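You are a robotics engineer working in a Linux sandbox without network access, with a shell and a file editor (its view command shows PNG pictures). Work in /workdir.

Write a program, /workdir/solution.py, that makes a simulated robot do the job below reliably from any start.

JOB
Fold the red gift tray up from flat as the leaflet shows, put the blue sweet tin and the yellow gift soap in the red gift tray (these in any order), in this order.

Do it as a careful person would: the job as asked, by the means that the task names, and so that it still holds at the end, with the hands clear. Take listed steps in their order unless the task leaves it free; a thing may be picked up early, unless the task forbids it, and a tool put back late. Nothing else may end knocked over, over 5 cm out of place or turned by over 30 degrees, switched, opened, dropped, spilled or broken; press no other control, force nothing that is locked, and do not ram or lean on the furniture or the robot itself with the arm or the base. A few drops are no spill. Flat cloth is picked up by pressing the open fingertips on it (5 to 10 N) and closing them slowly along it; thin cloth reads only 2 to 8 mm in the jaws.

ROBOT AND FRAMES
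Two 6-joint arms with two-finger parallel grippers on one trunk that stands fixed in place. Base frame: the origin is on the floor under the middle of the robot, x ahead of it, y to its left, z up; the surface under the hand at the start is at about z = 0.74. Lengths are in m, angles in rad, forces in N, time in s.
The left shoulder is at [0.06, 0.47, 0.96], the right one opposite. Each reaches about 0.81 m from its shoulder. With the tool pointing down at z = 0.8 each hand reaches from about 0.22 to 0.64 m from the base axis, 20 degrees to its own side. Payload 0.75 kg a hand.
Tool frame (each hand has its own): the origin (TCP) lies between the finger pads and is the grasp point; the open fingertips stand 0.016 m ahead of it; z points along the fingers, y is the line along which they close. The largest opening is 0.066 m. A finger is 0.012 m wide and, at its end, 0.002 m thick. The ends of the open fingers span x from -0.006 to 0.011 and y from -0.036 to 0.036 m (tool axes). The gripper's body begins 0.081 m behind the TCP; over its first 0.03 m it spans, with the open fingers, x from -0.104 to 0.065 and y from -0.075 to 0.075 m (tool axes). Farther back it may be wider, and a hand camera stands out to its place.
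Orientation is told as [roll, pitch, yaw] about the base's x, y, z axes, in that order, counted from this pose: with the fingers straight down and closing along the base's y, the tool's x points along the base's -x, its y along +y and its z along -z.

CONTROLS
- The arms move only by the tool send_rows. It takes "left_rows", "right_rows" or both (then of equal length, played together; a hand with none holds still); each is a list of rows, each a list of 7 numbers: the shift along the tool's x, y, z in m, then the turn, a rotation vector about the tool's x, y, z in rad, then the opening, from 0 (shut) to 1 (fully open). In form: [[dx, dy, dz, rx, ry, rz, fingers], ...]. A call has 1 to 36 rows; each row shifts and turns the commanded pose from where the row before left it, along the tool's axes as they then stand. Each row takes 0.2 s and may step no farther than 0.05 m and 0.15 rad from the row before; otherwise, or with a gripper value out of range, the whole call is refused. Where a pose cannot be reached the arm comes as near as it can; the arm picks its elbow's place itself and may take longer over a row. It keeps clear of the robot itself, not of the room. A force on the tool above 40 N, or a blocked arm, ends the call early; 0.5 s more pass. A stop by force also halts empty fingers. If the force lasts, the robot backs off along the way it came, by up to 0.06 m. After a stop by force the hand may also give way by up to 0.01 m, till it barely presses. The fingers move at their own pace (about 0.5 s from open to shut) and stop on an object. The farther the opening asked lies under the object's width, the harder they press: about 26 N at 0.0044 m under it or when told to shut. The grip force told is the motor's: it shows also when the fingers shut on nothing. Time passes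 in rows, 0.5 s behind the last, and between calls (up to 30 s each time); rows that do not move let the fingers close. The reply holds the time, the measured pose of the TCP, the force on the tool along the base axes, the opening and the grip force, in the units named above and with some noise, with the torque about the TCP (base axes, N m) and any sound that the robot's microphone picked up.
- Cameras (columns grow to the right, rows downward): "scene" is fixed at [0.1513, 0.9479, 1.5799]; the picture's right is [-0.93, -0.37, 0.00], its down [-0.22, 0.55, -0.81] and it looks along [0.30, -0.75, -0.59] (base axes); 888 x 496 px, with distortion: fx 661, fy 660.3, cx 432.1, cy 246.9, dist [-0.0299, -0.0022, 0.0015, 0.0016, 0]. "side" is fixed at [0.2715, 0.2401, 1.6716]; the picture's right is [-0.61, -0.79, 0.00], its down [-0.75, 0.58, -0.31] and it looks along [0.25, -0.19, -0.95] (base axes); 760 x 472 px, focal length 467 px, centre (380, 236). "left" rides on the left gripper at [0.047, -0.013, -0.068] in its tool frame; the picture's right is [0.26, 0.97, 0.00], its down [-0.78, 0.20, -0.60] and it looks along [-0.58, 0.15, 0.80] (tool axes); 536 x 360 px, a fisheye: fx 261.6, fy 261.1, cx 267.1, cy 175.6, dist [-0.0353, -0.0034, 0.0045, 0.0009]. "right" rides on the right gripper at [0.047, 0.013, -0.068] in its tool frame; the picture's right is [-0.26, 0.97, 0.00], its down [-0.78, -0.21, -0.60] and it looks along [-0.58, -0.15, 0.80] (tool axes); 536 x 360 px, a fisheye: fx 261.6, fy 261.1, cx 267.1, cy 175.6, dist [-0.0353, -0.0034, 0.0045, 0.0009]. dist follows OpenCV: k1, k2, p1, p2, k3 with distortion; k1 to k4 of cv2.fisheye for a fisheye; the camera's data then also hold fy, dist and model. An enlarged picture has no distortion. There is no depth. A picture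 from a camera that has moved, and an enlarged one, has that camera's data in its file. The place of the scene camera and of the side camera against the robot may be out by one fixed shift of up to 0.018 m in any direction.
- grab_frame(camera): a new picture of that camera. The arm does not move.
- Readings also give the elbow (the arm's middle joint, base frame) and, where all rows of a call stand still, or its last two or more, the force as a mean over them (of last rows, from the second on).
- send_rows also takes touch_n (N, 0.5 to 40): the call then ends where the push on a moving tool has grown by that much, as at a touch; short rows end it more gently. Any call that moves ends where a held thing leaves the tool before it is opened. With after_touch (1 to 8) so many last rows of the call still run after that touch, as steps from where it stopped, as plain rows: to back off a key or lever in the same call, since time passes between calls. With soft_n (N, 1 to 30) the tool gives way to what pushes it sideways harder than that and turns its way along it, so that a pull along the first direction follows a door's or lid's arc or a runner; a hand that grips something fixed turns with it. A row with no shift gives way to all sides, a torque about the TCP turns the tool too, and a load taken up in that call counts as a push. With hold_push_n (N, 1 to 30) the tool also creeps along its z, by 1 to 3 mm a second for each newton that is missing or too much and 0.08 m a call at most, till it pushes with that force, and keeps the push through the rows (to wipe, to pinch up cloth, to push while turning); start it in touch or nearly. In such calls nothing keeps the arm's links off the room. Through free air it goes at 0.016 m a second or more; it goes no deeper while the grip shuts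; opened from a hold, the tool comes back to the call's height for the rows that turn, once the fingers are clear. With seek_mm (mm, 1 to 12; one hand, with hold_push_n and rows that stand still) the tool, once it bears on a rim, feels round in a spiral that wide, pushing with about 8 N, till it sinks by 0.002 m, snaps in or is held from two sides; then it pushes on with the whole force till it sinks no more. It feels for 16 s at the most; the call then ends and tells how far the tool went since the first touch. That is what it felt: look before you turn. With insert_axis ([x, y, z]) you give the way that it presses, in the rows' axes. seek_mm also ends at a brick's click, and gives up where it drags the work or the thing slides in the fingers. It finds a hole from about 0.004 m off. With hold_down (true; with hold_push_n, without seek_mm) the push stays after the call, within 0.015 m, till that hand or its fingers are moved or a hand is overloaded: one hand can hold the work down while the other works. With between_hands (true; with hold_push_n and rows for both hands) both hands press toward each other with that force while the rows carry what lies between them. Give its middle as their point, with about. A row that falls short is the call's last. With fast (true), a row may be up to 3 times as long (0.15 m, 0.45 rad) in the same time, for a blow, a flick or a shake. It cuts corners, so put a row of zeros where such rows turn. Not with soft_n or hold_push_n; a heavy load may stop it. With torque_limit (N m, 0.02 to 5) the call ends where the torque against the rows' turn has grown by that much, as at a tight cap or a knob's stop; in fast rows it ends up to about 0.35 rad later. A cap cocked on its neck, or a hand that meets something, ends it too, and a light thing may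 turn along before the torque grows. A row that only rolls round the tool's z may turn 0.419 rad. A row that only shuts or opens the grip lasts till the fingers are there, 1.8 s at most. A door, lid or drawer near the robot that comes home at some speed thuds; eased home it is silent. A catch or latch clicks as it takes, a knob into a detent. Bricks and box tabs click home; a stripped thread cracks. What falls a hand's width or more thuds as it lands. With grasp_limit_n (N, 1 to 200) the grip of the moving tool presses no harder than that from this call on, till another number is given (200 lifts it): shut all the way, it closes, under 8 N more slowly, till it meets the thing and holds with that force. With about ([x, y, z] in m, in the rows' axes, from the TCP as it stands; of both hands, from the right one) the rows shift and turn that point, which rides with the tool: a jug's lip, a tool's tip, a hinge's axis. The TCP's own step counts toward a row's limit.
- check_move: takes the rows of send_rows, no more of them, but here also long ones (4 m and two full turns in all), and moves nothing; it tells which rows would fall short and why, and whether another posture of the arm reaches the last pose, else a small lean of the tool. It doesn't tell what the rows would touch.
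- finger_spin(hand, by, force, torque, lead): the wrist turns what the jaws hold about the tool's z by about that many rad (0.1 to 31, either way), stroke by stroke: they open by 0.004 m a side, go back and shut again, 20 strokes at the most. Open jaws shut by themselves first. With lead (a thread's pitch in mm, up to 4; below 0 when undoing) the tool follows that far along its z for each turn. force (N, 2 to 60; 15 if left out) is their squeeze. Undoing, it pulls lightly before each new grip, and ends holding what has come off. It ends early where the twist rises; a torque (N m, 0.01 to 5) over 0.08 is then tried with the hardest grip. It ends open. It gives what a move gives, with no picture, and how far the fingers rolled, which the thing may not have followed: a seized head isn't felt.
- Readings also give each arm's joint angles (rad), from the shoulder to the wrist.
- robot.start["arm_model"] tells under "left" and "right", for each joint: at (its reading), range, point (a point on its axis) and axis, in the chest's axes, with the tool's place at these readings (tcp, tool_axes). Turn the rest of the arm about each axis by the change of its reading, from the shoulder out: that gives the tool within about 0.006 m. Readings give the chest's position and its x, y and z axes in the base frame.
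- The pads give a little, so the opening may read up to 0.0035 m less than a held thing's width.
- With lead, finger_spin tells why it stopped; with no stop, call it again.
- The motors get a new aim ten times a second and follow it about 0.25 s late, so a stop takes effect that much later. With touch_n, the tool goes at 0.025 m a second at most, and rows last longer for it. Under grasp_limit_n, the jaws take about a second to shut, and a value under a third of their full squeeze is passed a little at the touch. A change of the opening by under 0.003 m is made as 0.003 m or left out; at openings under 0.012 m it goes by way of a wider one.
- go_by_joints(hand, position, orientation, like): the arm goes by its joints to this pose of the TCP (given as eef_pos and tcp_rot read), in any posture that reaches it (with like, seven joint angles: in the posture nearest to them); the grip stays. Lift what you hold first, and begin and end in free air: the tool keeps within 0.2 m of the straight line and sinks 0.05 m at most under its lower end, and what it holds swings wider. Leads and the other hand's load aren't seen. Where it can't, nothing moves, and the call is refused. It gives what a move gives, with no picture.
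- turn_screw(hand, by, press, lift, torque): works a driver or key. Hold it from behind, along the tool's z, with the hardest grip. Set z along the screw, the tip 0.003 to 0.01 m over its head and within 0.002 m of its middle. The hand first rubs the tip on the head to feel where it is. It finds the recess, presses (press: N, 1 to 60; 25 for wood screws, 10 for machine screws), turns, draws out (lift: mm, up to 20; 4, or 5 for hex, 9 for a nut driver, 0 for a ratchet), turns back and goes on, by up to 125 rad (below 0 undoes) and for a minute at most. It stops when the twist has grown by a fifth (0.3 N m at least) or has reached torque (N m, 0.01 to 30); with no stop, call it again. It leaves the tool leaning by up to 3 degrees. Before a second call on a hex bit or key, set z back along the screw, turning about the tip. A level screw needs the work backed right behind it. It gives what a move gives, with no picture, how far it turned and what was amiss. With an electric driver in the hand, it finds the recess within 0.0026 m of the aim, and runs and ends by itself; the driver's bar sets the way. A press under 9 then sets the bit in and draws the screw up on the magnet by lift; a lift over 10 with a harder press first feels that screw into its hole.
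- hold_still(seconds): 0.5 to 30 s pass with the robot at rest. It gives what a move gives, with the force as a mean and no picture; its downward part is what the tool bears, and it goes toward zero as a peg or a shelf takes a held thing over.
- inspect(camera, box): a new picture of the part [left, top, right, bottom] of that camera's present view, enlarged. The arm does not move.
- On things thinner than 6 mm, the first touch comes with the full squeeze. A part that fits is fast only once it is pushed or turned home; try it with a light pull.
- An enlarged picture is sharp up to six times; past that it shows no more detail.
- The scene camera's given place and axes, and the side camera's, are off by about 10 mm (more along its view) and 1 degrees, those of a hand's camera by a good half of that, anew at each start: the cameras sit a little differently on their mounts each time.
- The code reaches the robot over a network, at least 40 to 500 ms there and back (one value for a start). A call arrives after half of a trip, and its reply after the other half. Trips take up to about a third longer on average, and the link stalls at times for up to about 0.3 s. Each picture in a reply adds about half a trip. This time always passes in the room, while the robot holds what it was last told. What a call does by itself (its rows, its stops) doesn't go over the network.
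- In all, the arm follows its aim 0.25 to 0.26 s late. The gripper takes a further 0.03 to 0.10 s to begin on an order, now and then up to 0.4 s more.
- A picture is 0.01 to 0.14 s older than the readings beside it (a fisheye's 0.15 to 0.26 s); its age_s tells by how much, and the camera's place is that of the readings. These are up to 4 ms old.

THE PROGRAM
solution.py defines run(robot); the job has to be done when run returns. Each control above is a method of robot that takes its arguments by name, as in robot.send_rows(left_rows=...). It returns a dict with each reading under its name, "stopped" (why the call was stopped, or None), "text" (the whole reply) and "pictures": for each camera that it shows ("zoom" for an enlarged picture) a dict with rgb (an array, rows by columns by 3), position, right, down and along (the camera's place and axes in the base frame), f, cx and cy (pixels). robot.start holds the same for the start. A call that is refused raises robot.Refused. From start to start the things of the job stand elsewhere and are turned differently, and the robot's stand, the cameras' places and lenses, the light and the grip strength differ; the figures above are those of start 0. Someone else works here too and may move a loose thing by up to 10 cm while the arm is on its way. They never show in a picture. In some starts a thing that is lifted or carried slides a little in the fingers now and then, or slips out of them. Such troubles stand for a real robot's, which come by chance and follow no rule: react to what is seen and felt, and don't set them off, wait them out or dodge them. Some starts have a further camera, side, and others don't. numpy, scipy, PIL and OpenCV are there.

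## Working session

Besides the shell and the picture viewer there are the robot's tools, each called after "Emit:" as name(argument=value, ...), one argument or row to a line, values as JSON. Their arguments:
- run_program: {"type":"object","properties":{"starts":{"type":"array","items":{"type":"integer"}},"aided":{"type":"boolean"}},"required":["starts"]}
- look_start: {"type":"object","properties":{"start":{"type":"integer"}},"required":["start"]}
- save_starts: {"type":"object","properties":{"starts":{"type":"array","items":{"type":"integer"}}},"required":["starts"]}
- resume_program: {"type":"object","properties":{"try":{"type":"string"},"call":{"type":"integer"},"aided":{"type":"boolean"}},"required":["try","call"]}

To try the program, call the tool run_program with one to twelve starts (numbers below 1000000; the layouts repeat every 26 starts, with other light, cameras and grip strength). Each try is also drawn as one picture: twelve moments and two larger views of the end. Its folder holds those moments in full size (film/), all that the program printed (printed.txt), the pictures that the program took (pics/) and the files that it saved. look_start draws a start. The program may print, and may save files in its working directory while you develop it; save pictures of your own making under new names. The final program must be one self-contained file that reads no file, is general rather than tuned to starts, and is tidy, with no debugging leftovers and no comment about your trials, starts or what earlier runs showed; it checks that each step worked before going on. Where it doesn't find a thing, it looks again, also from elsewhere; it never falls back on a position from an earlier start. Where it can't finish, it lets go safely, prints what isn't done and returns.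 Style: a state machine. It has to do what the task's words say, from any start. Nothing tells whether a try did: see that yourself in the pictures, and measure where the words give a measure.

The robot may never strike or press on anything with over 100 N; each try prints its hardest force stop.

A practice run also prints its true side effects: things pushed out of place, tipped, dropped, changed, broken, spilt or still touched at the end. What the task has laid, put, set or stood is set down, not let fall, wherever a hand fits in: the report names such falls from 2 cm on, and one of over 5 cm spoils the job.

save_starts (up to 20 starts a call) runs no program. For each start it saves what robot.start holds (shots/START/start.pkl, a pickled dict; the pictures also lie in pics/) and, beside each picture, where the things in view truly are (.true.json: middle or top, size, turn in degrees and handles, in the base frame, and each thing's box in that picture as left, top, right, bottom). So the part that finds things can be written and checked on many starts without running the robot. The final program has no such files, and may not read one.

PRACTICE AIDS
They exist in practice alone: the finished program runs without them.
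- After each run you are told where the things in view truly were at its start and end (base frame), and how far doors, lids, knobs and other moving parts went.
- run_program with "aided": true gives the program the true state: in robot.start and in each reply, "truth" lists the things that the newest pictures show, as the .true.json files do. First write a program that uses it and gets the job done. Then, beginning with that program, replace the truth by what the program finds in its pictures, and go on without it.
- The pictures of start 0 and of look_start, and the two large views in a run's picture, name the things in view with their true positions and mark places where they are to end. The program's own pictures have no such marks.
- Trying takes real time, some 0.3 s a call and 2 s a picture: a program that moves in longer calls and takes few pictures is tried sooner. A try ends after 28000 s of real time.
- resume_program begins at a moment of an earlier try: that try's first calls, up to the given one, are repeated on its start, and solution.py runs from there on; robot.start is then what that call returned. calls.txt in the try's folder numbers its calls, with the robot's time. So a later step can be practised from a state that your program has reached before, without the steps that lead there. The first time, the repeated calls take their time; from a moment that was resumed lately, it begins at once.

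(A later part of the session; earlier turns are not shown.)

```bash
cd /workdir/src; cat c_steps.py
```

```text
# ------------------------------------------------------------------------------- poses on the tray

GRASP = 0.026                               # how far from its crease a wall is gripped
HOLD_ANGLE = 83 * DEG
WALL_TILT = 0.28                            # keeps two hands on one wall clear of each other
WALL_PLACE = {'far wall': Frame(0.375, 0, 0), 'near wall': Frame(0.425, 0, 0)}
WALL_HANDOVER = {'far wall': 68 * DEG, 'near wall': 58 * DEG}       # as low as the hand can lean
WORK_X = 0.39


def polar(angle):
    return np.array([np.cos(angle), np.sin(angle)])


def across_wall(tray, hand, side, lean, tilt=0.0, flip=1):
    """Fingers that close across a long wall, leaning outward and tilted toward their shoulder.

    The hand's camera is toward the middle of the tray; with flip = -1 it is toward its end.
    """
    rot = pointing(-SIDE[hand] * np.sin(tilt) * tray.along - np.cos(tilt) * UP,
                   -flip * SIDE[hand] * tray.across)
    return turned(np.cross(UP, side * tray.across) * lean) @ rot


def on_wall(tray, hand, side, y, angle, tilt=0.0, flip=1, down=0.0):
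    """Shut on a long wall that stands at the angle."""
    out, up = GRASP * polar(angle)
    return Pose(tray.at(side * (WALL_HINGE + out), y, CARD / 2 + up),
                across_wall(tray, hand, side, np.pi / 2 - angle, tilt, flip), 0.0, -down * UP)


def on_ear(tray, hand, side, wall_angle, angle, flip):
    """Shut on the ear at this hand's end of a long wall, from above."""
    up = side * tray.across * np.cos(wall_angle) + UP * np.sin(wall_angle)
    inward = -side * tray.across * np.sin(wall_angle) + UP * np.cos(wall_angle)
    rot = turned(np.cross(SIDE[hand] * tray.along, inward) * angle)
    hinge = tray.at(side * WALL_HINGE, SIDE[hand] * EAR_HINGE, CARD / 2)
    return Pose(hinge + 0.028 * up + 0.036 * rot @ (SIDE[hand] * tray.along),
                pointing(-up, flip * rot @ inward))


def at_end(tray, hand, point, lean, width, inner=False, down=0.0):
    """Across this hand's end wall, with one finger at (distance from the middle, height)."""
    out = SIDE[hand] * tray.along
    return Pose(tray.at(0, SIDE[hand] * point[0], point[1]),
                pointing(-out * np.sin(lean) - UP * np.cos(lean), tray.along),
                width, -down * UP).by_finger(-out if inner else out)


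def leaning_home(arm, point, lean, closing=None):
    """Fingers on a point, leaning toward their own shoulder."""
    away = unit((point - arm.shoulder) * (1, 1, 0))
    closing = SIDE[arm.hand] * -away if closing is None else closing
    return Pose(point, turned(np.cross(away, UP) * lean) @ pointing(-UP, closing))


def lookout(hand, x=0.30, y=0.25, z=0.93):
    """Out of the way, with the camera on the middle of the table."""
    tip = np.array([x, SIDE[hand] * y, z])
    sight = (np.array([0.42, 0, 0]) - tip) * (1, 1, 0)
    return Pose(tip, turned(UP * -SIDE[hand] * 0.25) @ pointing(-UP, np.cross(UP, sight)), OPEN)


def holds_card(arm):
    return 0.0006 < arm.width < 0.004


# ------------------------------------------------------------------------------------- the job

class Job:
    """The state machine. Each state is a method that returns the next state, or that and its arguments."""

    TRIES = {'calibrate': 4, 'survey': 150, 'drag_blank': 14, 'raise_wall': 10}

    def __init__(self, robot):
        self.body = Body(robot)
        self.arms = self.body.arms
        self.eyes = Eyes(self.body)
        self.tray = {'x': 0.45, 'y': 0.0, 'z': 0.0, 'yaw': 0.0, **dict.fromkeys(TRAY.creases, 0.0)}
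        self.gifts = {TIN.name: None, SOAP.name: None}
        self.holder = None      # the hand on the near wall, and its place along the wall
        self.carrier = None     # the hand that has a gift
        self.tries = Counter()
        self.state = ('calibrate',)

    def run(self):
        while self.state[0] != 'done':
            self.tries[self.state] += 1
            if self.tries[self.state] > self.TRIES.get(self.state[0], 6):
                return self.give_up()
            self.step()
        print('The tray is folded, and the tin and the soap are in it.')

    def step(self):
        try:
            self.state = getattr(self, self.state[0])(*self.state[1:]) or ('survey',)
        except Trouble as trouble:
            print(f'{" ".join(self.state)}: {trouble}')
            self.let_go_safely()
            self.state = ('survey',) if self.eyes.calibrated else ('calibrate',)

    def give_up(self):
        self.let_go_safely()
        print(f'Gave up at "{" ".join(self.state)}". Not done:',
              ', '.join(' '.join(step) for step in self.open_steps()) or 'the last check')

    # ---- hands

    def park(self, hands=HANDS, **where):
        goals = {hand: lookout(hand, **where) for hand in hands}
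        goals = {hand: goal for hand, goal in goals.items()
                 if norm(goal.tip - self.arms[hand].goal.tip) > 1e-6}
        if goals:
            self.body.fly(goals, 0.11)

    def let_go(self, hand, width=0.035):
        arm = self.arms[hand]
        self.body.move({hand: arm.goal.but(force=0.0)}, dwell=0)
        self.body.grip(hand, width)
        self.body.rise([hand])
        if self.holder and self.holder[0] == hand:
            self.holder = None

    def free_hands(self):
        if self.holder:
            self.let_go(self.holder[0])
            self.look()

    def let_go_safely(self):
        """Sets down what the hands hold, opens them and draws them back the way they point."""
        def set_down(hand, arm):
            floor = 0.012 if hand == self.carrier else GRASP
            if hand == self.carrier or holds_card(arm):
                self.body.move({hand: arm.goal.but(UP * min(0, TABLE + floor - arm.goal.tip[2]))},
                               step=0.008, touch_n=12)

        def draw_back(hand, arm):
            back = arm.goal.rot[:, 2] * -0.05 * (arm.goal.tip[2] < TABLE + 0.08)
            self.body.grip(hand, min(OPEN, max(arm.width + 0.015, 0.03)))
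            self.body.move({hand: arm.goal.but(back * (0.5, 0.5, 1))}, step=0.015)

        def straighten(hand, arm):
            self.body.move({hand: upright(above(arm.goal, 0.13).but(SIDE[hand] * 0.06 * LEFT))})

        for action in (lambda hand, arm: self.body.move({hand: arm.anchor().but(force=0.0)}),
                       set_down, draw_back, lambda hand, arm: self.body.rise([hand], 0.09),
                       straighten, lambda hand, arm: self.park([hand])):
            for hand, arm in sorted(self.arms.items(), key=lambda item: -item[1].pose.tip[2]):
                try:
                    action(hand, arm)
                except Trouble as trouble:
                    print(f'letting go with the {hand} hand: {trouble}')
        self.holder = self.carrier = None

    def best(self, hand, choices):
        """Of several lists of poses, the one with the most room around it."""
        margins = [self.body.margin(hand, poses) for poses in choices]
        if max(margins) < 0:
            raise Trouble(f'the {hand} hand has no room for this step')
        return int(np.argmax(margins))

    # ---- looking

    def look(self):
        """Measures the tray and the gifts; where the tray is not found, again from elsewhere."""
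        for where in ({}, {'x': 0.40, 'y': 0.30, 'z': 1.0}, {'x': 0.30, 'y': 0.18, 'z': 1.04}):
            free = [hand for hand in HANDS if not self.holder or hand != self.holder[0]]
            self.park(free, **where)
            views = [self.eyes.view(camera) for camera in ['scene'] + free]
            fit = self.eyes.find_tray(views, self.tray)
            if fit:
                self.tray = fit.state
                for gift in (TIN, SOAP):
                    last = self.gifts[gift.name]
                    self.gifts[gift.name] = self.eyes.find_gift(gift, views, last) or last
                return frame_of(self.tray)
            if self.holder:
                self.let_go(self.holder[0])
        raise Trouble('the tray is not to be seen')

    def sighting_poses(self, hand, count=9):
        """Poses that show the blank to the hand's camera and tell the most about the arm's errors."""
        arm, middle = self.arms[hand], frame_of(self.tray).origin
        random, choices = np.random.default_rng(self.tries[self.state]), []
        for _ in range(6000):
            tip = random.uniform((0.3, -0.05, 0.81), (0.5, 0.25, 0.92)) * (1, SIDE[hand], 1)
            rot = turned([*random.uniform(-0.6, 0.6, 2), 0]) @ turned(UP * random.uniform(-3.2, 3.2))
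            pose = Pose(tip, rot @ FINGERS_DOWN, OPEN)
            sight = unit(middle - tip - pose.rot @ (arm.camera_place - TIP))
            if (sight @ pose.rot @ arm.camera_axes[:, 2] > 0.92 and room_gap(pose) > 0.07
                    and self.body.margin(hand, [pose]) >= 0.025):
                q = arm.joints_for(pose)
                slopes = np.stack([camera_change(arm.true_camera(q), arm.true_camera(q, arm.errors + e))
                                   for e in np.diag(ARM_DOUBT) * 1e-3], 1) * 1e3 / CAMERA_NOISE[:, None]
                choices.append((q[5], pose, slopes.T @ slopes))
                if len(choices) == 70:
                    break
        certainty, chosen = np.eye(len(ARM_DOUBT)), []
        while choices and len(chosen) < count:
            gains = [np.linalg.slogdet(certainty + choice[2])[1] for choice in choices]
            chosen.append(choices.pop(int(np.argmax(gains))))
            certainty = certainty + chosen[-1][2]
        return [pose for _, pose, _ in sorted(chosen, key=lambda choice: choice[0])]

    def calibrate(self):
        """Learns the errors of the arms and the cameras, with the flat blank as the gauge."""
        self.park(**({'x': 0.33, 'y': 0.36, 'z': 0.95} if self.tries[self.state] % 2 else {'z': 1.0}))
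        views = [self.eyes.view(camera) for camera in ('scene', *HANDS)]
        rough = [TRAY.search([view], self.tray, np.arange(-85, 90, 3) * DEG) for view in views]
        fits = [TRAY.fit([view], state, {'x': 0.02, 'y': 0.02, 'yaw': 0.05})
                for view, state in zip(views, rough)]
        found = [fit.state for fit in fits if fit.good >= 50 and fit.share > 0.8]
        if not found:
            raise Trouble('the blank is not to be seen')
        self.tray, sightings = found[0], []
        for hand in HANDS:
            for pose in self.sighting_poses(hand) + [lookout(hand)]:
                self.body.fly({hand: pose}, 0.12)
                view = self.eyes.view(hand)
                fit = TRAY.fit([view], self.tray, {}, search=54)
                if fit.good >= 40 and fit.share > 0.8:
                    sightings.append((hand, self.arms[hand].q, view, fit))
        if min(sum(s[0] == hand for s in sightings) for hand in HANDS) < 7:
            raise Trouble('the blank was seen too seldom')
        errors, self.tray, misfit = fit_arms(self.arms, sightings, self.tray)
        if misfit > 2.5:
            raise Trouble('the sightings of the blank do not agree')
        for hand, arm in self.arms.items():
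            arm.errors = errors[hand]
            arm.goal = arm.true_pose(arm.q_goal).but(width=arm.goal.width)
        self.eyes.scene_nudge = TRAY.fit(views[:1], self.tray, {}, search=36).nudges[0]
        self.eyes.calibrated = True

    # ---- deciding

    def open_steps(self):
        """What is still to do, in the leaflet's order."""
        tray, steps = self.tray, []
        for wall in WALL_PLACE:
            if tray[wall] < 62 * DEG:
                steps.append(('raise_wall', wall))
        for hand, wall in product(('right', 'left'), WALLS):
            if tray[f'{wall} {hand} ear'] < 62 * DEG and not self.end_is_locked(hand):
                steps.append(('fold_ear', hand, wall))
        for hand in HANDS:
            if tray[f'{hand} outer'] < 22 * DEG:
                steps.append(('raise_end', hand))
            if not self.end_is_locked(hand):
                steps.append(('roll_end', hand))
        return steps + [('put_in', name) for name, gift in self.gifts.items() if not self.in_tray(gift)]

    def end_is_locked(self, hand):
        """Only the tabs in their slots keep an end wall upright and its inner wall down."""
        return (self.tray[f'{hand} outer'] > 80 * DEG
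                and self.tray[f'{hand} top'] + self.tray[f'{hand} inner'] > 120 * DEG)

    def in_tray(self, gift):
        return bool(gift) and np.all(
            np.abs(frame_of(self.tray).local(frame_of(gift).origin)[:2]) < (0.052, 0.082))

    def survey(self):
        tray = self.look()
        steps = self.open_steps()
        if not steps:
            return ('done',)
        if steps[0][0] != 'put_in':
            for name, gift in self.gifts.items():
                if gift and in_the_way(gift):
                    return 'set_aside', name
        if steps[0][0] == 'raise_wall':
            place = WALL_PLACE[steps[0][1]]
            if np.any(np.abs([*place.local(tray.origin)[:2], tray.yaw]) > (0.014, 0.03, 0.1)):
                return 'drag_blank', steps[0][1]
        return steps[0]

    # ---- the long walls

    def drag_blank(self, wall):
        """Two fingertips press on the blank and slide it to where both hands reach the wall."""
        self.free_hands()
        start, end, press = frame_of(self.tray), WALL_PLACE[wall], 10
        paths = {}
        for hand, arm in self.arms.items():
            choices = [[leaning_home(arm, start.blend(end, share).at(x, SIDE[hand] * y, CARD), lean)
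                        for share in np.linspace(0, 1, 5)]
                       for y, x, lean in product((0.18, 0.14, 0.10, 0.06), (0, -0.05, 0.05), (0.3, 0.55))]
            choices = [poses for poses in choices if poses[0].tip[0] > 0.32
                       and self.body.margin(hand, poses, lookout(OTHER[hand], y=0.4)) > 0.008]
            if not choices:
                raise Trouble(f'the {hand} hand cannot reach the blank')
            paths[hand] = choices[0]
        self.body.fly({hand: path[0].but(UP * 0.02) for hand, path in paths.items()})
        self.body.move({hand: path[0].but(force=-press * UP) for hand, path in paths.items()}, step=0.005)
        for hand, path in paths.items():
            offset = self.arms[hand].anchor().tip - path[0].tip
            pull = 0.3 * press * unit(path[-1].tip - path[0].tip)
            paths[hand] = [pose.but(offset, force=pull - press * UP) for pose in path]
        self.body.move(paths, step=0.012, unstick=False)
        self.body.creep({hand: path[-1] for hand, path in paths.items()}, 0.025, 0.004)
        for arm in self.arms.values():
            arm.anchor()
        self.body.rise(HANDS)
        self.tray.update(x=end.origin[0], y=end.origin[1], yaw=end.yaw)

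    def raise_wall(self, wall):
        """Tips a long wall up, grips it by its faces and holds it well past upright."""
        self.free_hands()
        body, tray, side = self.body, frame_of(self.tray), WALLS[wall]

        def clamp(tray, angle, down=4):
            return on_wall(tray, 'left', side, 0.07, angle, WALL_TILT, -1, down)

        angle = max(self.tray[wall], WALL_HANDOVER[wall])
        if self.tray[wall] < 45 * DEG:
            tray = self.pinch_up(wall, tray)
            body.move({'left': clamp(tray, angle, 0).but(width=0.045)}, step=0.008, turn=0.07)
        else:
            body.fly({'left': clamp(tray, angle, 0).but(width=0.05)}, 0.09)
        body.grip('left', 0)
        self.arms['right'].anchor()
        self.let_go('right', OPEN)
        if not holds_card(self.arms['left']):
            raise Trouble('the wall is not in the fingers')
        self.park(['right'])
        place = WALL_PLACE['near wall'] if wall == 'far wall' else Frame(WORK_X, 0, 0)
        body.move({'left': [clamp(tray, a) for a in np.linspace(angle, np.pi / 2, 3)]
                   + [clamp(place, np.pi / 2, 2)]
                   + [clamp(place, a * DEG) for a in (102, 115, 128)]}, turn=0.07)
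        body.wait(14)
        body.move({'left': [clamp(place, a * DEG, 2) for a in (114, 100, 86)]}, turn=0.07)
        self.let_go('left')
        self.tray.update({'x': place.origin[0], 'y': 0.0, 'yaw': 0.0, wall: 76 * DEG})

    def pinch_up(self, wall, tray):
        """Each hand pins the base with one finger and pinches the wall's edge with the other.

        The flat edge gives too little hold for more than a few degrees, so the left hand only
        lifts it into the right one's pinch, which then sweeps it up. Returns the tray's place.
        """
        body, arms, angle = self.body, self.arms, max(self.tray[wall], 0)
        side, out, level = WALLS[wall], WALLS[wall] * tray.across, CARD / OPEN

        def pose(hand, point, lean, press=0, finger=out, width=OPEN):
            rot = across_wall(tray, hand, side, lean, WALL_TILT, -1)
            return Pose(point, rot, width, -press * UP).by_finger(finger)

        def sweep(hand, leans, press, turn):
            body.move({hand: [pose(hand, pins[hand], lean, press, -out, 0.061).but(width=0.046)
                              for lean in leans]}, turn=turn, dwell=0, rest=False)

        reach = WALL_HINGE + WALL * np.cos(angle) + 0.004
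        spots = {hand: pose(hand, tray.at(side * reach, SIDE[hand] * 0.086, 0.002), 0.08)
                 for hand in HANDS}
        body.fly({hand: spot.but(UP * 0.025) for hand, spot in spots.items()}, 0.08)
        body.land(spots, out)
        feet = {hand: arms[hand].anchor().finger(out) for hand in HANDS}
        body.move({hand: pose(hand, feet[hand], level, 14) for hand in HANDS}, turn=0.015)
        pins = {hand: arms[hand].goal.finger(-out) for hand in HANDS}
        if angle < 9 * DEG:
            body.grip('left', 0.046, 10)
            sweep('left', [level - 0.02], 15, 0.004)
            sweep('left', [-0.085], 15, 0.012)
        body.move({'right': pose('right', pins['right'], 0, 13, -out)}, turn=0.01, rest=False)
        body.grip('right', 0.046, 6)
        body.move({'left': arms['left'].anchor().but(force=-3 * UP)}, dwell=0)
        body.move({'left': arms['left'].goal.but(UP * 0.008, force=0.0, width=OPEN)}, step=0.002)
        turn = 0.74 * max(0, WALL_HANDOVER[wall] - 0.05 - angle)
        sweep('right', np.linspace(0, -turn, 9), 12, 0.025)
        hinge = tray.local(arms['right'].pose.finger(-out))[0] + side * 0.009
        return Frame(*tray.at(hinge - side * WALL_HINGE, 0, 0)[:2], tray.yaw)

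    def hold(self, hand, place):
        """Grips the near wall on the hand's side, slides the tray to the place, and looks again."""
        body = self.body
        if self.holder and self.holder[0] != hand:
            self.free_hands()
        tray = frame_of(self.tray)
        if not self.holder:
            y = SIDE[hand] * (0.035 if self.tray[f'{hand} outer'] > 22 * DEG
                              and not self.end_is_locked(hand) else 0.055)
            self.holder = hand, y
            body.fly({hand: self.holding(tray, down=0).but(width=0.04)}, 0.09)
            body.grip(hand, 0)
        if not holds_card(self.arms[hand]):
            raise Trouble('the near wall is not in the fingers')
        if norm(place.origin - tray.origin) < 0.015 and abs(place.yaw - tray.yaw) < 0.07:
            place = tray
        body.move({hand: [self.holding(tray.blend(place, share), down=1) for share in (0, 0.5, 1)]
                   + [self.holding(place)]}, step=0.012, turn=0.06)
        if place is tray:
            return tray
        self.tray.update(x=place.origin[0], y=place.origin[1], yaw=place.yaw)
        tray = self.look()
        if not self.holder:
            raise Trouble('the tray had to be let go')
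        return tray

    def holding(self, tray, angle=HOLD_ANGLE, down=6):
        hand, y = self.holder
        return on_wall(tray, hand, -1, y, angle, 0.3, 1, down)

    # ---- the ears and the ends

    def fold_ear(self, hand, wall):
        body, ear = self.body, f'{wall} {hand} ear'
        tray = self.hold(OTHER[hand], Frame(WORK_X, SIDE[hand] * 0.04, 0))
        stands = HOLD_ANGLE if wall == 'near wall' else np.clip(self.tray[wall] + 0.07, 1.3, 1.55)
        sweeps = [[on_ear(tray, hand, WALLS[wall], stands, angle, flip)
                   for angle in np.linspace(self.tray[ear], 150 * DEG, 9)] for flip in (1, -1)]
        choice = self.best(hand, sweeps)
        body.fly({hand: sweeps[choice][0].but(width=0.04)}, 0.09)
        body.grip(hand, 0)
        if not holds_card(self.arms[hand]):
            raise Trouble('the ear is not in the fingers')
        body.move({hand: sweeps[choice]}, turn=0.14)
        body.wait(12)
        body.move({hand: [on_ear(tray, hand, WALLS[wall], stands, angle * DEG, (1, -1)[choice])
                          for angle in (130, 110, 88)]}, turn=0.14)
        self.let_go(hand, 0.028)
        self.tray[ear] = 86 * DEG

    def raise_end(self, hand):
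        """With the tray lifted, one finger goes under the end flap and stands it up."""
        body, holder = self.body, OTHER[hand]
        tray = self.hold(holder, Frame(WORK_X, SIDE[hand] * 0.02, 0))

        def under(angle, reach=0.082):
            return at_end(tray, hand, (END_HINGE, 0) + reach * polar(angle * DEG), 0.8, OPEN)

        body.fly({hand: at_end(tray, hand, (FLAP_EDGE + 0.025, 0.012), 0.8, OPEN)}, 0.09)
        body.move({holder: self.holding(tray, self.tray['near wall'] - 0.08, 0).but(UP * 0.042)}, step=0.01)
        body.move({hand: under(8)}, step=0.01)
        body.move({holder: self.holding(tray, 88 * DEG, 14)}, step=0.01)
        body.move({hand: [under(angle) for angle in (15, 30, 45, 60, 75, 88)]}, step=0.012)
        body.wait(10)
        body.move({hand: [under(70), under(50), under(35), under(35, 0.15)]})
        self.tray[f'{hand} outer'] = 45 * DEG

    def roll_end(self, hand):
        """One finger backs the end wall; the other rolls the inner wall over and seats its tabs."""
        body, holder = self.body, OTHER[hand]
        tray = self.hold(holder, Frame(WORK_X, SIDE[hand] * 0.02, 0))
        outer = self.tray[f'{hand} outer']
        inner = outer + self.tray[f'{hand} top'] + self.tray[f'{hand} inner']

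        def rolling(outer, inner, off=0.0):
            rim = (END_HINGE, 0) + 0.054 * polar(outer)
            roller = (rim + np.interp(inner / DEG, (170, 250), (0.04, 0.034)) * polar(inner)
                      + (0.003 + off) * polar(inner - np.pi / 2))
            span = roller - (rim - 0.032 * polar(outer) + 0.001 * polar(outer - np.pi / 2))
            return at_end(tray, hand, roller, min(np.arctan2(span[1], -span[0]), 58 * DEG),
                          min(norm(span), OPEN), inner=True)

        def astride(height, lean, width, down=0):
            return at_end(tray, hand, (END_HINGE + 0.001, height), lean, width, down=down)

        body.move({holder: self.holding(tray, 88 * DEG, 14)})
        body.fly({hand: rolling(outer, inner, 0.035)}, 0.09)
        stages = [(70, 85)] + [(90, angle) for angle in (115, 140, 165, 190, 210, 230)]
        body.move({hand: [rolling(outer, inner)] + [rolling(a * DEG, b * DEG) for a, b in stages
                                                    if b * DEG > inner + 0.1]}, step=0.006, turn=0.05)
        body.move({hand: [astride(0.018, 0, 0.028), astride(0.006, 0, 0.028),
                          astride(0.013, -0.1, 0.028)]}, step=0.004)
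        for width in (0.018, 0.012):
            body.move({hand: astride(0.013, -0.1, width)}, step=0.002)
        body.move({hand: astride(0.013, -0.1, 0.007).but(width=0)}, step=0.002, grasp_limit_n=3)
        body.wait(2)
        body.move({hand: astride(0.009, -0.1, 0.007, 16).but(width=0)}, step=0.002)
        body.wait(3)
        self.let_go(hand, 0.03)
        self.tray.update({f'{hand} {part}': 90 * DEG for part in ('outer', 'top', 'inner')})

    # ---- the gifts

    def grasping(self, hand, gift, place, closing):
        """The open hand around a gift, leaning no more than its reach asks for."""
        arm, point = self.arms[hand], place + UP * 0.012
        far = norm((point - arm.shoulder)[:2])
        lean = np.clip(max((far - 0.53) * 5, (point[0] - 0.56) * 5), 0, 0.55)
        choices = [leaning_home(arm, point, lean, way * closing).but(width=OPEN) for way in (1, -1)]
        choices.sort(key=lambda pose: pose.rot[:, 0] @ (point - arm.shoulder))
        return choices[self.best(hand, [[above(pose, 0.1), pose.but(tip=point * (0, 1, 1) + AHEAD * min(point[0], 0.5))]
                                        for pose in choices])]

    def pick_up(self, gift):
        """Finds the gift, looks at it from close by until it stays put, and grips it."""
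        body, name = self.body, gift.name
        self.free_hands()
        for hand, x in product(HANDS, (0.3, 0.45)):
            if not self.gifts[name]:
                body.fly({hand: Pose(np.array([x, SIDE[hand] * 0.3, 1.0]), FINGERS_DOWN, OPEN)})
                self.gifts[name] = self.eyes.find_gift(gift, [self.eyes.view(c) for c in ('scene', hand)])
                self.park([hand])
        if not self.gifts[name]:
            raise Trouble(f'the {name} is not to be seen')
        hand = 'left' if self.gifts[name]['y'] > 0 else 'right'

        def grasp():
            place = frame_of(self.gifts[name])
            closing = place.along if gift is SOAP else np.cross(UP, place.origin - self.arms[hand].shoulder)
            return self.grasping(hand, gift, place.origin, closing)

        pose = grasp()
        body.fly({hand: pose.but(UP * 0.09 + 0.06 * pose.rot[:, 0] * (1, 1, 0))})
        views = [self.eyes.view(camera) for camera in (hand, 'scene')]
        self.gifts[name] = self.eyes.find_gift(gift, views, self.gifts[name])
        if not self.gifts[name]:
            raise Trouble(f'the {name} is no longer where it was')
        pose = grasp()
        body.fly({hand: pose.but(UP * 0.055)}, 0.067)
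        now = self.eyes.find_gift(gift, [self.eyes.view(c) for c in (hand, 'scene')], self.gifts[name])
        if now and norm(frame_of(now).origin - frame_of(self.gifts[name]).origin) > 0.01:
            self.gifts[name] = now
            raise Trouble(f'the {name} has moved')
        body.move({hand: pose}, step=0.01)
        body.grip(hand, 0.035, 12)
        body.wait(0.5)
        if not 0.044 < self.arms[hand].width < 0.06:
            raise Trouble(f'the {name} is not in the fingers')
        self.carrier = hand
        self.arms[hand].anchor()
        return hand

    def carry(self, hand, gift, place, closing, height):
        """Takes the held gift to the place, as low as may be, and sets it down there."""
        body, arm = self.body, self.arms[hand]
        goal = self.grasping(hand, gift, place, closing).but(width=arm.goal.width)
        self.gifts[gift.name] = None
        body.fly({hand: above(goal, height)}, height)
        if body.lost_hold or arm.width < 0.042:
            self.carrier = None
            raise Trouble(f'the {gift.name} slipped out')
        body.move({hand: goal.but(force=-3 * UP)}, step=0.008)
        arm.anchor()
        self.let_go(hand, OPEN)
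        self.carrier = None

    def set_aside(self, name):
        gift = TIN if name == TIN.name else SOAP
        hand, edges = self.pick_up(gift), TRAY.marks(TRAY.corners(self.tray))
        others = [frame_of(state).origin for key, state in self.gifts.items() if state and key != name]
        spots = [np.array([x, SIDE[hand] * y, TABLE])
                 for x, y in ((0.52, 0.335), (0.56, 0.335), (0.50, 0.34), (0.60, 0.335), (0.47, 0.33))]
        spot = max(spots, key=lambda spot: min(0.05, cKDTree(edges).query(spot)[0],
                                               *[norm(spot - other) - 0.05 for other in others]))
        self.carry(hand, gift, spot, LEFT, 0.03 if self.tray['near wall'] < 0.2 else 0.08)

    def put_in(self, name):
        gift = TIN if name == TIN.name else SOAP
        hand = self.pick_up(gift)
        fit = self.eyes.find_tray([self.eyes.view(c) for c in ('scene', OTHER[hand])], self.tray)
        if not fit:
            raise Trouble('the tray is not to be seen')
        self.tray, tray = fit.state, frame_of(fit.state)
        taken = [tray.local(frame_of(state).origin)[1] for key, state in self.gifts.items()
                 if key != name and self.in_tray(state)]
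        side = -np.sign(taken[0]) if taken else SIDE[hand]
        self.carry(hand, gift, tray.at(0, side * 0.044, CARD), tray.across, 0.085)


def in_the_way(gift):
    x, y = gift['x'], abs(gift['y'])
    return not (y > 0.30 and x > 0.46 or x > 0.63 or y > 0.43)
```

```bash
cd /workdir/src; cat b_vision.py b2_cal.py d_run.py dev.py; cat ../lg; cat ed.py
```

```text
# -------------------------------------------------------------------------------------- vision

def camera_axes(picture):
    return np.column_stack([picture[name] for name in ('right', 'down', 'along')])


class View:
    """A picture with its camera; doubt is how far the camera's place and axes may be off."""

    def __init__(self, picture, place, axes, doubt):
        self.lens, self.place, self.axes, self.doubt = picture, place, axes, doubt
        self.rgb = cv2.GaussianBlur(picture['rgb'].astype(np.float32), (0, 0), 0.7)
        self.size = self.rgb.shape[1::-1]
        self.colours = {}

    def project(self, points, nudge=np.zeros(6)):
        """Pixels of points, for the camera shifted and turned by nudge."""
        x, y, z = ((points - self.place - nudge[:3]) @ turned(nudge[3:]) @ self.axes).T
        lens = self.lens
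        if lens.get('model') == 'fisheye':
            radius = np.hypot(x, y) + 1e-9
            angle = np.minimum(np.arctan2(radius, z), 1.5)
            scale = angle * np.polyval([*lens['dist'][::-1], 1], angle ** 2) / radius
            x, y = x * scale, y * scale
        else:
            x, y = (np.clip(c / np.maximum(z, 1e-3), -1.3, 1.3) for c in (x, y))
            k1, k2, p1, p2, k3 = lens.get('dist', np.zeros(5))
            r2 = x * x + y * y
            scale = np.polyval([k3, k2, k1, 1], r2)
            x, y = (x * scale + 2 * p1 * x * y + p2 * (r2 + 2 * x * x),
                    y * scale + 2 * p2 * x * y + p1 * (r2 + 2 * y * y))
        return np.stack([lens['cx'] + lens['f'] * x, lens['cy'] + lens.get('fy', lens['f']) * y], -1)

    def colour(self, name):
        """How far each pixel has the colour (0 to 1), and the evidence for it (-1 to 1).

        The evidence is zero on dark pixels, where the arms may hide what lies behind them.
        """
        if name not in self.colours:
            white = np.percentile(self.rgb[::4, ::4].min(-1), 90)
            bright = self.rgb[::4, ::4][self.rgb[::4, ::4].min(-1) >= white].mean(0)
            r, g, b = np.moveaxis(self.rgb / bright, -1, 0)
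            strength = {'red': lambda: (r - np.maximum(g, b)) / (r + 0.06) / 0.37,
                        'blue': lambda: np.minimum((b - r) / (b + 0.12) / 0.36,
                                                   (b - g) / (b + 0.12) / 0.15),
                        'yellow': lambda: np.minimum((g - b) / (g + 0.12) / 0.24,
                                                     (g / (r + 0.01) - 0.4) / 0.25)}[name]()
            share = np.clip(0.5 + 1.3 * (strength - 1), 0, 1)
            plain = np.maximum(r, np.maximum(g, b)) > 0.4
            self.colours[name] = share, np.where((share > 0.5) | plain, 2 * share - 1, 0)
        return self.colours[name]


def sample(image, pixels):
    if pixels.size == 0:
        return np.zeros(pixels.shape[:-1])
    return cv2.remap(image.astype(np.float32), pixels.astype(np.float32), None, cv2.INTER_LINEAR)


class Shape:
    """A thing of one colour made of flat faces; found by fitting its outline to pictures.

    With a lid, the first face has no dependable colour and is left out of account.
    """

    def __init__(self, name, colour, faces, spacing, lid=False):
        self.name, self.colour, self.lid, self.points = name, colour, lid, np.vstack(faces)
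        ends = np.cumsum([len(face) for face in faces])
        self.loops = [np.arange(end - len(face), end) for face, end in zip(faces, ends)]
        marks = []
        for loop in self.loops:
            for a, b in zip(loop, np.roll(loop, -1)):
                count = round(norm(self.points[a] - self.points[b]) / spacing)
                if not (lid and np.all(self.points[[a, b], 2] == self.points[0, 2])):
                    marks += [(a, b, (k + 0.5) / count) for k in range(count)]
        self.first, self.second, self.share = map(np.array, zip(*marks))

    def corners(self, state):
        return self.points @ frame_of(state).axes.T + (state['x'], state['y'], TABLE + state['z'])

    def marks(self, corners, further=0.0):
        """Evenly spaced points on all edges."""
        first = corners[self.first]
        return first + (corners[self.second] - first) * (self.share[:, None] + further)

    def fill(self, size, corners, to_pixels):
        """The silhouette: 1 on the coloured faces, 2 on a lid."""
        mask = np.zeros(size[::-1], np.uint8)
        between = np.linspace(0, 1, 4, endpoint=False)[:, None]
        rims = [corners[loop, None] + between * (corners[np.roll(loop, -1)] - corners[loop])[:, None]
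                for loop in self.loops]
        pixels = (to_pixels(np.vstack(rims).reshape(-1, 3)) * 16).astype(np.int32)
        for loop in self.loops[::-1]:
            cv2.fillPoly(mask, [pixels[4 * loop[0]:4 * loop[-1] + 4]],
                         2 if self.lid and loop[0] == 0 else 1, shift=4)
        return mask

    def outline(self, view, corners, nudge):
        """The marks on the silhouette: their numbers, pixels and outward normals."""
        pixels = view.project(self.marks(corners), nudge)
        along = view.project(self.marks(corners, 0.01), nudge) - pixels
        normals = along[:, ::-1] * (1, -1) / (np.linalg.norm(along, axis=1, keepdims=True) + 1e-9)
        mask = self.fill(view.size, corners, lambda points: view.project(points, nudge)) > 0
        ahead, behind = (sample(mask, pixels[:, None] + normals[:, None] * way).mean(1)
                         for way in ([[2], [4]], [[-2], [-4]]))
        keep = (np.abs(ahead - behind) > 0.7) & np.all(
            (pixels > 5) & (pixels < np.subtract(view.size, 6)), 1)
        return np.flatnonzero(keep), pixels[keep], (normals * np.sign(behind - ahead)[:, None])[keep]

    def edges(self, view, pixels, normals, reach):
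        """Along each normal: the offset of the nearest colour edge, if found, if in plain sight."""
        offsets = np.arange(-reach - 2, reach + 2.1, 0.5)
        lines = pixels[:, None] + normals[:, None] * offsets[:, None]
        share, evidence = (sample(image, lines) for image in view.colour(self.colour))
        crossing = ((share[:, 4:-5] >= 0.5) & (share[:, 5:-4] < 0.5)
                    & (evidence[:, :-9] > 0.2) & (evidence[:, 9:] < -0.4))
        best = np.argmin(np.where(crossing, np.abs(offsets[4:-5]), 1e3), 1)
        rows, middle = np.arange(len(pixels)), len(offsets) // 2
        inner, outer = share[rows, best + 4], share[rows, best + 5]
        plain = (np.abs(evidence[:, [middle - 6, middle + 6]]) > 0.3).all(1)
        return (offsets[best + 4] + 0.5 * (inner - 0.5) / np.maximum(inner - outer, 1e-3),
                crossing[rows, best], plain | crossing[rows, best])

    def aim(self, view, state, reach):
        """The turn of the camera, within reach pixels, that lays the outline on the thing."""
        _, pixels, normals = self.outline(view, self.corners(state), np.zeros(6))
        evidence = view.colour(self.colour)[1]
        shifts = np.array(list(product(np.arange(-reach, reach + 1, 3.0), repeat=2)))[:, None]
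        scores = (sample(evidence, pixels - 4 * normals + shifts)
                  - sample(evidence, pixels + 4 * normals + shifts)).sum(1)
        right, down = shifts[np.argmax(scores), 0] / view.lens['f']
        return np.r_[0, 0, 0, view.axes @ (down, -right, 0)]

    def fit(self, views, state, doubts, search=0):
        """Refines the named parts of the state, and the cameras, by the edges in the views."""
        count = len(doubts)
        spread = np.r_[list(doubts.values()), np.repeat([view.doubt for view in views], 3)]
        change = np.zeros(len(spread))
        if search:
            change[count:] = np.concatenate([self.aim(view, state, search) for view in views])

        def unpack(values):
            return ({**state, **{key: state[key] + v for key, v in zip(doubts, values)}},
                    values[count:].reshape(-1, 6))

        def misses(values):
            trial, nudges = unpack(values)
            marks = self.marks(self.corners(trial))
            return np.concatenate([((view.project(marks[numbers], nudge) - pixels) * normals).sum(1)
                                   for view, nudge, (numbers, pixels, normals)
                                   in zip(views, nudges, targets)])

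        for reach in (14, 14, 9, 9, 6, 4, 3, 3):
            trial, nudges = unpack(change)
            targets, seen = [], 0
            for view, nudge in zip(views, nudges):
                numbers, pixels, normals = self.outline(view, self.corners(trial), nudge)
                offsets, found, plain = self.edges(view, pixels, normals, reach)
                targets.append([a[found] for a in (numbers, pixels + normals * offsets[:, None],
                                                   normals)])
                seen += plain.sum()
            miss = misses(change)
            slopes = np.stack([misses(change + 1e-5 * e) - miss
                               for e in np.eye(len(change))], 1) / 1e-5
            step = np.zeros(len(change))
            for _ in range(4):
                weights = 0.5 / (1 + ((miss + slopes @ step) * 4 / reach) ** 2)
                certainty = slopes.T @ (slopes * weights[:, None]) + np.diag(spread ** -2.0)
                step = -np.linalg.solve(certainty, slopes.T @ (weights * miss) + change / spread ** 2)
            change = change + step
        good = int((np.abs(miss + slopes @ step) < 1.5).sum())
        return Fit(*unpack(change), good, good / max(seen, 1), certainty)

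    def covered(self, views, state):
        """For each view, the evidence for the colour on the pixels of the silhouette."""
        corners = self.corners(state)
        return [view.colour(self.colour)[1][self.fill(view.size, corners, view.project) == 1]
                for view in views]

    def overlap(self, views, state):
        return sum(evidence.sum() for evidence in self.covered(views, state))

    def search(self, views, state, yaws):
        """The place and turn on the whole table at which the silhouette matches best."""
        cell, corners = 0.004, self.corners(state)
        level, half = corners[:, 2].mean(), int(np.ptp(corners[:, :2], axis=0).max() / cell * 0.7) + 12
        xs, ys = np.arange(0.2, 0.76, cell), np.arange(-0.45, 0.55, cell)
        grid = np.stack(np.meshgrid(xs, ys, level, indexing='ij'), -1).reshape(-1, 3)
        maps = [sample(view.colour(self.colour)[1], view.project(grid).reshape(len(xs), -1, 2))
                for view in views]
        best = -np.inf, state
        for yaw in yaws:
            corners, scores = self.corners({**state, 'yaw': yaw}), 0
            for view, evidence in zip(views, maps):
                def on_map(points, eye=view.place):
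                    hits = eye + (points - eye) * (eye[2] - level) / (eye[2] - points[:, 2:])
                    return (hits[:, 1::-1] - (state['y'], state['x'])) / cell + half
                mask = self.fill((2 * half + 1,) * 2, corners, on_map)
                inside, ring = mask == 1, cv2.dilate(mask, np.ones((7, 7), np.uint8)) * (mask == 0) > 0
                pattern = inside / (inside.sum() + 10) - ring / (ring.sum() + 10)
                scores = scores + cv2.filter2D(evidence, -1, pattern, borderType=cv2.BORDER_CONSTANT)
            row, column = np.unravel_index(np.argmax(scores), scores.shape)
            if scores[row, column] > best[0]:
                best = scores[row, column], {**state, 'x': xs[row], 'y': ys[column], 'yaw': yaw}
        return best[1]


@dataclass
class Fit:
    state: dict
    nudges: np.ndarray      # for each view, the shift and turn of its camera
    good: int               # marks that lie on an edge in a picture
    share: float            # ... out of those in plain sight
    certainty: np.ndarray


def frame_of(state):
    return Frame(state['x'], state['y'], state['yaw'])


def prism(name, colour, outline, height, lid=False):
    low, high = (np.column_stack([outline, np.full(len(outline), z)]) for z in (0, height))
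    sides = [np.array([low[k - 1], low[k], high[k], high[k - 1]]) for k in range(len(low))]
    return Shape(name, colour, [high] + sides, 0.005, lid)


WALL_HINGE, WALL = 0.071, 0.052             # half the base's width; the height of all walls
EAR_HINGE, END_HINGE = 0.1033, 0.1058       # distances from the middle, along the tray
FLAP_EDGE, CARD = 0.213, 0.0016
WALLS = {'near wall': -1, 'far wall': 1}


class Blank(Shape):
    """The tray: panels that hang on each other by creases. Its state holds each crease's angle."""

    def __init__(self):
        self.panels = {'base': (None, None, None)}      # parent, a point on the crease, its axis
        faces = [[(-71, -105.8), (71, -105.8), (71, 105.8), (-71, 105.8)]]
        for wall, side in WALLS.items():
            self.panels[wall] = 'base', side * WALL_HINGE * AHEAD, -side * LEFT
            faces.append(np.multiply([(71, -103.3), (123, -103.3), (123, 103.3), (71, 103.3)], (side, 1)))
            for hand, end in SIDE.items():
                self.panels[f'{wall} {hand} ear'] = wall, end * EAR_HINGE * LEFT, end * AHEAD
                faces.append(np.multiply([(72.6, 103.3), (121.4, 103.3), (117.7, 146), (105.4, 169.6),
                                          (76.5, 169.6), (73, 165.5)], (side, end)))
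        for hand, end in SIDE.items():
            parent = 'base'
            for part, y0, y1, x0, x1 in (('outer', 105.8, 157.8, 71.4, 71.4),
                                         ('top', 157.8, 162.6, 68.6, 68.4),
                                         ('inner', 162.6, 213.0, 68.4, 65.5)):
                self.panels[f'{hand} {part}'] = parent, end * y0 / 1000 * LEFT, end * AHEAD
                faces.append(np.multiply([(-x0, y0), (x0, y0), (x1, y1), (-x1, y1)], (1, end)))
                parent = f'{hand} {part}'
        self.creases = list(self.panels)[1:]
        super().__init__('red gift tray', 'red',
                         [np.pad(np.array(face) / 1000, ((0, 0), (0, 1))) for face in faces], 0.006)

    def corners(self, state):
        base = frame_of(state)
        placed, corners = {'base': (base.axes, base.at(0, 0, CARD / 2 + state['z']))}, []
        for (name, (parent, point, axis)), loop in zip(self.panels.items(), self.loops):
            if parent:
                (rot, shift), fold = placed[parent], turned(axis * state[name])
                placed[name] = rot @ fold, shift + rot @ (point - fold @ point)
            corners.append(self.points[loop] @ placed[name][0].T + placed[name][1])
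        return np.vstack(corners)


TRAY = Blank()
TIN = prism('blue sweet tin', 'blue',
            [(0.027 * np.cos(a), 0.027 * np.sin(a)) for a in np.arange(0, 360, 22.5) * DEG],
            0.04, lid=True)
SOAP = prism('yellow gift soap', 'yellow',
             [(-0.0375, -0.025), (0.0375, -0.025), (0.0375, 0.025), (-0.0375, 0.025)], 0.032)


class Eyes:
    """Takes pictures, and tells from them where the things are."""

    def __init__(self, body):
        self.body = body
        self.scene_nudge = np.zeros(6)
        self.calibrated = False

    def view(self, camera):
        picture = self.body.call('grab_frame', camera=camera)['pictures'][camera]
        axes = camera_axes(picture)
        if camera == 'scene':
            return View(picture, picture['position'] + self.scene_nudge[:3],
                        turned(self.scene_nudge[3:]) @ axes,
                        (0.003, 0.003) if self.calibrated else (0.015, 0.02))
        arm = self.body.arms[camera]
        return View(picture, *arm.true_camera(arm.q),
                    (0.0012, 0.004) if self.calibrated else (0.02, 0.07))

    @staticmethod
    def find_gift(shape, views, last=None):
        """The gift's state, or None: near where it last was, or else anywhere on the table."""
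        yaws = [0.0] if shape is TIN else np.arange(0, 180, 15) * DEG
        doubts = {'x': 0.02, 'y': 0.02, 'yaw': 1e-3 if shape is TIN else 0.3}
        guess = shape.search(views, last or {'x': 0.45, 'y': 0.0, 'z': 0.0, 'yaw': 0.0}, yaws)
        for start in [shape.search(views, guess, yaws)] + [last] * bool(last):
            fit = shape.fit(views, start, doubts)
            if fit.good >= 18 and any(evidence.sum() > 0.25 * len(evidence) + 20
                                      for evidence in shape.covered(views, fit.state)):
                return fit.state
        return None

    @staticmethod
    def find_tray(views, expected):
        """The tray's place and crease angles, or None."""
        def refine(state):
            flat = [crease for crease in TRAY.creases if state[crease] < 9 * DEG]
            doubts = {crease: 0.01 if crease in flat or 'top' in crease else 0.1
                      for crease in TRAY.creases}
            return TRAY.fit(views, {**state, **dict.fromkeys(flat, 0.0)},
                            {'x': 0.02, 'y': 0.02, 'yaw': 0.15, **doubts})

        def settle(state):
            for _ in range(2):
                state = refine(state).state
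                for choices in CREASE_CHOICES:
                    trials = [state] + [{**state, **choice} for choice in choices]
                    scores = [TRAY.overlap(views, trial) - 0.6 * sum(
                        abs(trial[k] - state[k]) for k in choices[0]) / DEG for trial in trials]
                    state = trials[int(np.argmax(scores))]
            return refine(state)

        fits = [settle(expected)]
        if fits[0].share < 0.9 or fits[0].good < 150:
            fits.append(settle(TRAY.search(views, expected, np.arange(-85, 90, 5) * DEG)))
        best = max(fits, key=lambda fit: TRAY.overlap(views, fit.state))
        return best if best.share >= 0.7 and best.good >= 60 else None


CREASE_CHOICES = (
    [[{wall: a * DEG} for a in range(0, 121, 10)] for wall in WALLS]
    + [[{f'{wall} {hand} ear': a * DEG} for a in range(0, 121, 15)] for wall in WALLS for hand in HANDS]
    + [[{f'{hand} outer': a * DEG, f'{hand} top': curl / 2 * DEG, f'{hand} inner': curl / 2 * DEG}
        for a in range(0, 91, 15) for curl in (0, 45, 90, 135, 180)] for hand in HANDS])


# --------------------------------------------------------------------------------- calibration

ARM_DOUBT = np.repeat([0.04, 0.04, 0.005, 0.005, 0.008], 3)     # as Arm.errors
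CAMERA_NOISE = np.repeat([0.0008, 0.002], 3)                    # of one sighting: m, rad


def camera_change(before, after):
    return np.r_[after[0] - before[0], cv2.Rodrigues(after[1] @ before[1].T)[0].ravel()]


def fit_arms(arms, sightings, tray):
    """Each arm's errors and the blank's place that explain where the cameras saw it from."""
    middle = frame_of(tray).origin
    doubts = np.r_[ARM_DOUBT, ARM_DOUBT, 0.02, 0.02, 0.03]
    weights = [np.linalg.cholesky(np.linalg.inv(
        0.3 * np.linalg.inv(fit.certainty) + np.diag((CAMERA_NOISE / 2) ** 2))).T
        for _, _, _, fit in sightings]

    def unpack(values):
        values = values * doubts
        return {'left': values[:15], 'right': values[15:30]}, values[30:]

    def misses(values):
        errors, (x, y, yaw) = unpack(values)
        back, result = turned(-yaw * UP), []
        for (hand, q, view, fit), weight in zip(sightings, weights):
            place, axes = arms[hand].true_camera(q, errors[hand])
            seen = middle + back @ (place - middle - (x, y, 0)), back @ axes
            result.append(weight @ (camera_change((view.place, view.axes), seen) - fit.nudges[0]))
        return np.concatenate(result + [values])

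    solution = least_squares(misses, np.zeros(len(doubts)), loss='soft_l1', f_scale=2.5, max_nfev=25)
    errors, (x, y, yaw) = unpack(solution.x)
    tray = {**tray, 'x': tray['x'] + x, 'y': tray['y'] + y, 'yaw': tray['yaw'] + yaw}
    return errors, tray, np.sqrt(np.mean(solution.fun ** 2))


def run(robot):
    Job(robot).run()


# ======== development harness ========
import pickle, builtins, io, os, traceback, time
np.set_printoptions(precision=3, suppress=True, linewidth=200)
_log=open('log.txt','w'); DEV={'n':0,'truth':[],'S':{},'t':0,'pic':0}
def print(*a): builtins.print(*a,file=_log,flush=True)
_call=Body.call
def call(self,control,**k):
    r=_call(self,control,**k); DEV['n']+=1; DEV['t']=r.get('time_s',DEV['t'])
    if 'left_eef_pos' in r: DEV['last']={a:v for a,v in r.items() if a not in('pictures','truth')}
    if r.get('truth'): DEV['truth']=list({x['name']:x for x in DEV['truth']+r['truth']}.values())
    STD=('time_s','left_','right_','left joints allow','right joints allow','chest ','stops so far')
    ex=[l for l in r['text'].split('\n') if l and not l.startswith(STD)]
    if ex and control!='grab_frame': print('   EXTRA',DEV['n'],[('LOST' if 'held thing' in x and 'click' not in x else x[:150]) for x in ex])
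    return r
Body.call=call
def true_tray():
    t=[x for x in DEV['truth'] if x['name']=='red gift tray']
    if not t: return None
    t=t[0]; a=np.radians(t['yaw']); fl=np.sin(a)<0; S=dict(x=t['centre'][0],y=t['centre'][1],z=t['centre'][2]-0.741,yaw=a%np.pi-np.pi/2,tilt=t['tilt'])
    for x in DEV['truth']:
        if 'now' in x and 'tray' in x['name']:
            mp={'left':'left' if fl else 'right','right':'right' if fl else 'left','front':'near wall' if fl else 'far wall','back':'far wall' if fl else 'near wall'}
            w=[mp.get(k,k) for k in x['name'].split()[3:] if k!='wall']
            S[f'{w[1]} {w[0]} ear' if w[-1]=='ear' else ' '.join(w)]=x['now']*DEG
    return S
AB={'near wall':'N','far wall':'F','near wall left ear':'LN','far wall left ear':'LF','near wall right ear':'RN','far wall right ear':'RF',**{f'{h} {p}':h[0].upper()+p[0] for h in HANDS for p in('outer','top','inner')}}
def brief(S): return f"({S['x']*1000:.0f},{S['y']*1000:.0f},{S['yaw']/DEG:.0f}"+(f" z{S['z']*1000:.0f}/{S['tilt']}" if S.get('tilt',0)>0 or S['z']>0.0015 else '')+') '+' '.join(f'{a}{S[k]/DEG:.0f}' for k,a in AB.items() if abs(S.get(k,0))>2.5*DEG)
def tag(): return f"[{DEV['n']} {DEV['t']:.0f}s]"
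_move=Body.move; _grip=Body.grip
def trace(self,hands,what):
    f=sys._getframe(2)
    while f.f_code.co_name in('fly','creep','rise','park','let_go','<lambda>','land','sweep'): what=f.f_code.co_name; f=f.f_back
    S=true_tray(); T=frame_of(S or DEV['job'].tray); v=lambda x,k=1000:','.join(f'{c*k:.0f}' for c in x)
    o=f"  .{DEV['n']} {f.f_code.co_name}:{f.f_lineno} {what} {brief(S) if S else ''}"
    for h in hands:
        a=self.arms[h]; o+=f" |{h[0]} {v(T.local(a.pose.tip))} e{v((a.pose.tip-a.goal.tip)@T.axes)} F{v(DEV['last'][h+'_contact_force']@T.axes,1)} w{a.width*1000:.1f}"
    s={h:a.solid(a.pose,a.q) for h,a in self.arms.items()}; g=arm_gap(s['left'],s['right'])
    print(o+(f' GAP{g*1000:.0f}' if g<0.015 else ''))
import sys
def move(self,paths,*a,**k):
    try: _move(self,paths,*a,**k)
    finally: trace(self,list(paths),'')
def grip(self,hand,*a,**k):
    r=_grip(self,hand,*a,**k); trace(self,[hand],'grip'); return r
Body.move=move; Body.grip=grip
_ft=Eyes.find_tray
def find_tray(views,expected):
    t=time.process_time(); f=_ft(views,expected); S=true_tray(); DEV['pic']+=1
    print(tag(),'SEEN',f'{brief(f.state)} g{f.good} {f.share:.2f}' if f else None,' TRUE',brief(S) if S else '')
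    pickle.dump(([({**v.lens,'rgb':cv2.imencode('.png',v.lens['rgb'])[1]},v.place,v.axes,v.doubt) for v in views],expected,f and f.state,S,DEV['truth']),open(f"look{DEV['n']:04d}.pkl",'wb'))
    return f
Eyes.find_tray=staticmethod(find_tray)
_fg=Eyes.find_gift
def find_gift(shape,views,last=None):
    s=_fg(shape,views,last); t=[x for x in DEV['truth'] if x['name']==shape.name]
    e=np.array([s['x'],s['y']])-t[0]['centre'][:2] if s and t else None
    if sys._getframe(1).f_code.co_name!='look' or (e is not None and norm(e)>0.012) or not s: print('   gift',shape.colour,s and f"{s['x']:.3f} {s['y']:.3f}",'err',e is not None and (e*1000).round())
    return s
Eyes.find_gift=staticmethod(find_gift)
_fa=fit_arms
def fit_arms(arms,sightings,tray):
    e,t,m=_fa(arms,sightings,tray); print('CAL',len(sightings),f'misfit {m:.2f}',*[f"{h[0]} {(e[h][:6]/DEG).round(1)} {(e[h][6:12]*1000).round()}" for h in HANDS]); return e,t,m
class _P(pickle.Pickler):
    def persistent_id(self,o):
        if o is DEV['robot']: return 'robot'
        if isinstance(o,type) and o.__name__ in('Job','Body','Arm','Eyes','Pose','Frame'): return o.__name__
class _U(pickle.Unpickler):
    def persistent_load(self,k): return DEV['robot'] if k=='robot' else globals()[k]
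class _Stop(Exception): pass
_step=Job.step
def step(self):
    b=io.BytesIO(); _P(b).dump((self,DEV['truth'],DEV.get('last'))); DEV['S'][DEV['n']]=b.getvalue(); pickle.dump(DEV['S'],open('states.pkl','wb'))
    if self.state[0]!='survey': print(tag(),'STATE',*self.state)
    if STOP(self): raise _Stop
    _step(self)
Job.step=step
def run(robot):
    DEV['robot']=robot
    try:
        if RESUME:
            DEV['S']={k:v for k,v in pickle.load(open(f'/workdir/runs/{RESUME[0]}/states.pkl','rb')).items() if k<=RESUME[1]}; DEV['n']=RESUME[1]
            job,DEV['truth'],DEV['last']=_U(io.BytesIO(DEV['S'][RESUME[1]])).load(); job.tries[job.state]-=1
        else:
            pickle.dump(robot.start,open('start.pkl','wb')); DEV['truth']=robot.start.get('truth',[]); job=Job(robot)
        DEV['job']=job; job.run()
    except _Stop: print('stopped')
    except Exception: print(traceback.format_exc()[-900:])
    S=true_tray(); print(tag(),'END',brief(S) if S else '')
RESUME=None; STOP=lambda job:False
#!/bin/bash
# lg RUN [from to]: state lines, or the trace between two call numbers
f=/workdir/runs/$1/log.txt; [ -f $f ] || f=$(ls -d /workdir/runs/$1*|tail -1)/log.txt
if [ -z "$2" ]; then grep -v '^  \.' $f | grep -v '^   gift' | sed 's/ g[0-9]* / /; s/left hand/L/; s/right hand/R/' | cut -c1-${W:-140}
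else awk -v a=$2 -v b=$3 '/^  \./{n=substr($1,2)+0; on=(n>=a&&n<=b)} on' $f | sed 's/^  \.//; s/  */ /g; s/-0\([, ]\)/0\1/g' | cut -c1-${W:-170}; fi
class Ed:
    def __init__(s,f): s.f='/workdir/src/'+f; s.s=open(s.f).read()
    def sub(s,a,b):
        assert s.s.count(a)==1,(a,s.s.count(a)); s.s=s.s.replace(a,b); open(s.f,'w').write(s.s)
    def between(s,a,b,new):
        assert s.s.count(a)==1,(a,s.s.count(a)); i=s.s.index(a); j=s.s.index(b,i); s.s=s.s[:i]+new+s.s[j:]; open(s.f,'w').write(s.s)
A,V,C,D=Ed('a_arm.py'),Ed('b_vision.py'),Ed('c_steps.py'),Ed('dev.py')
```

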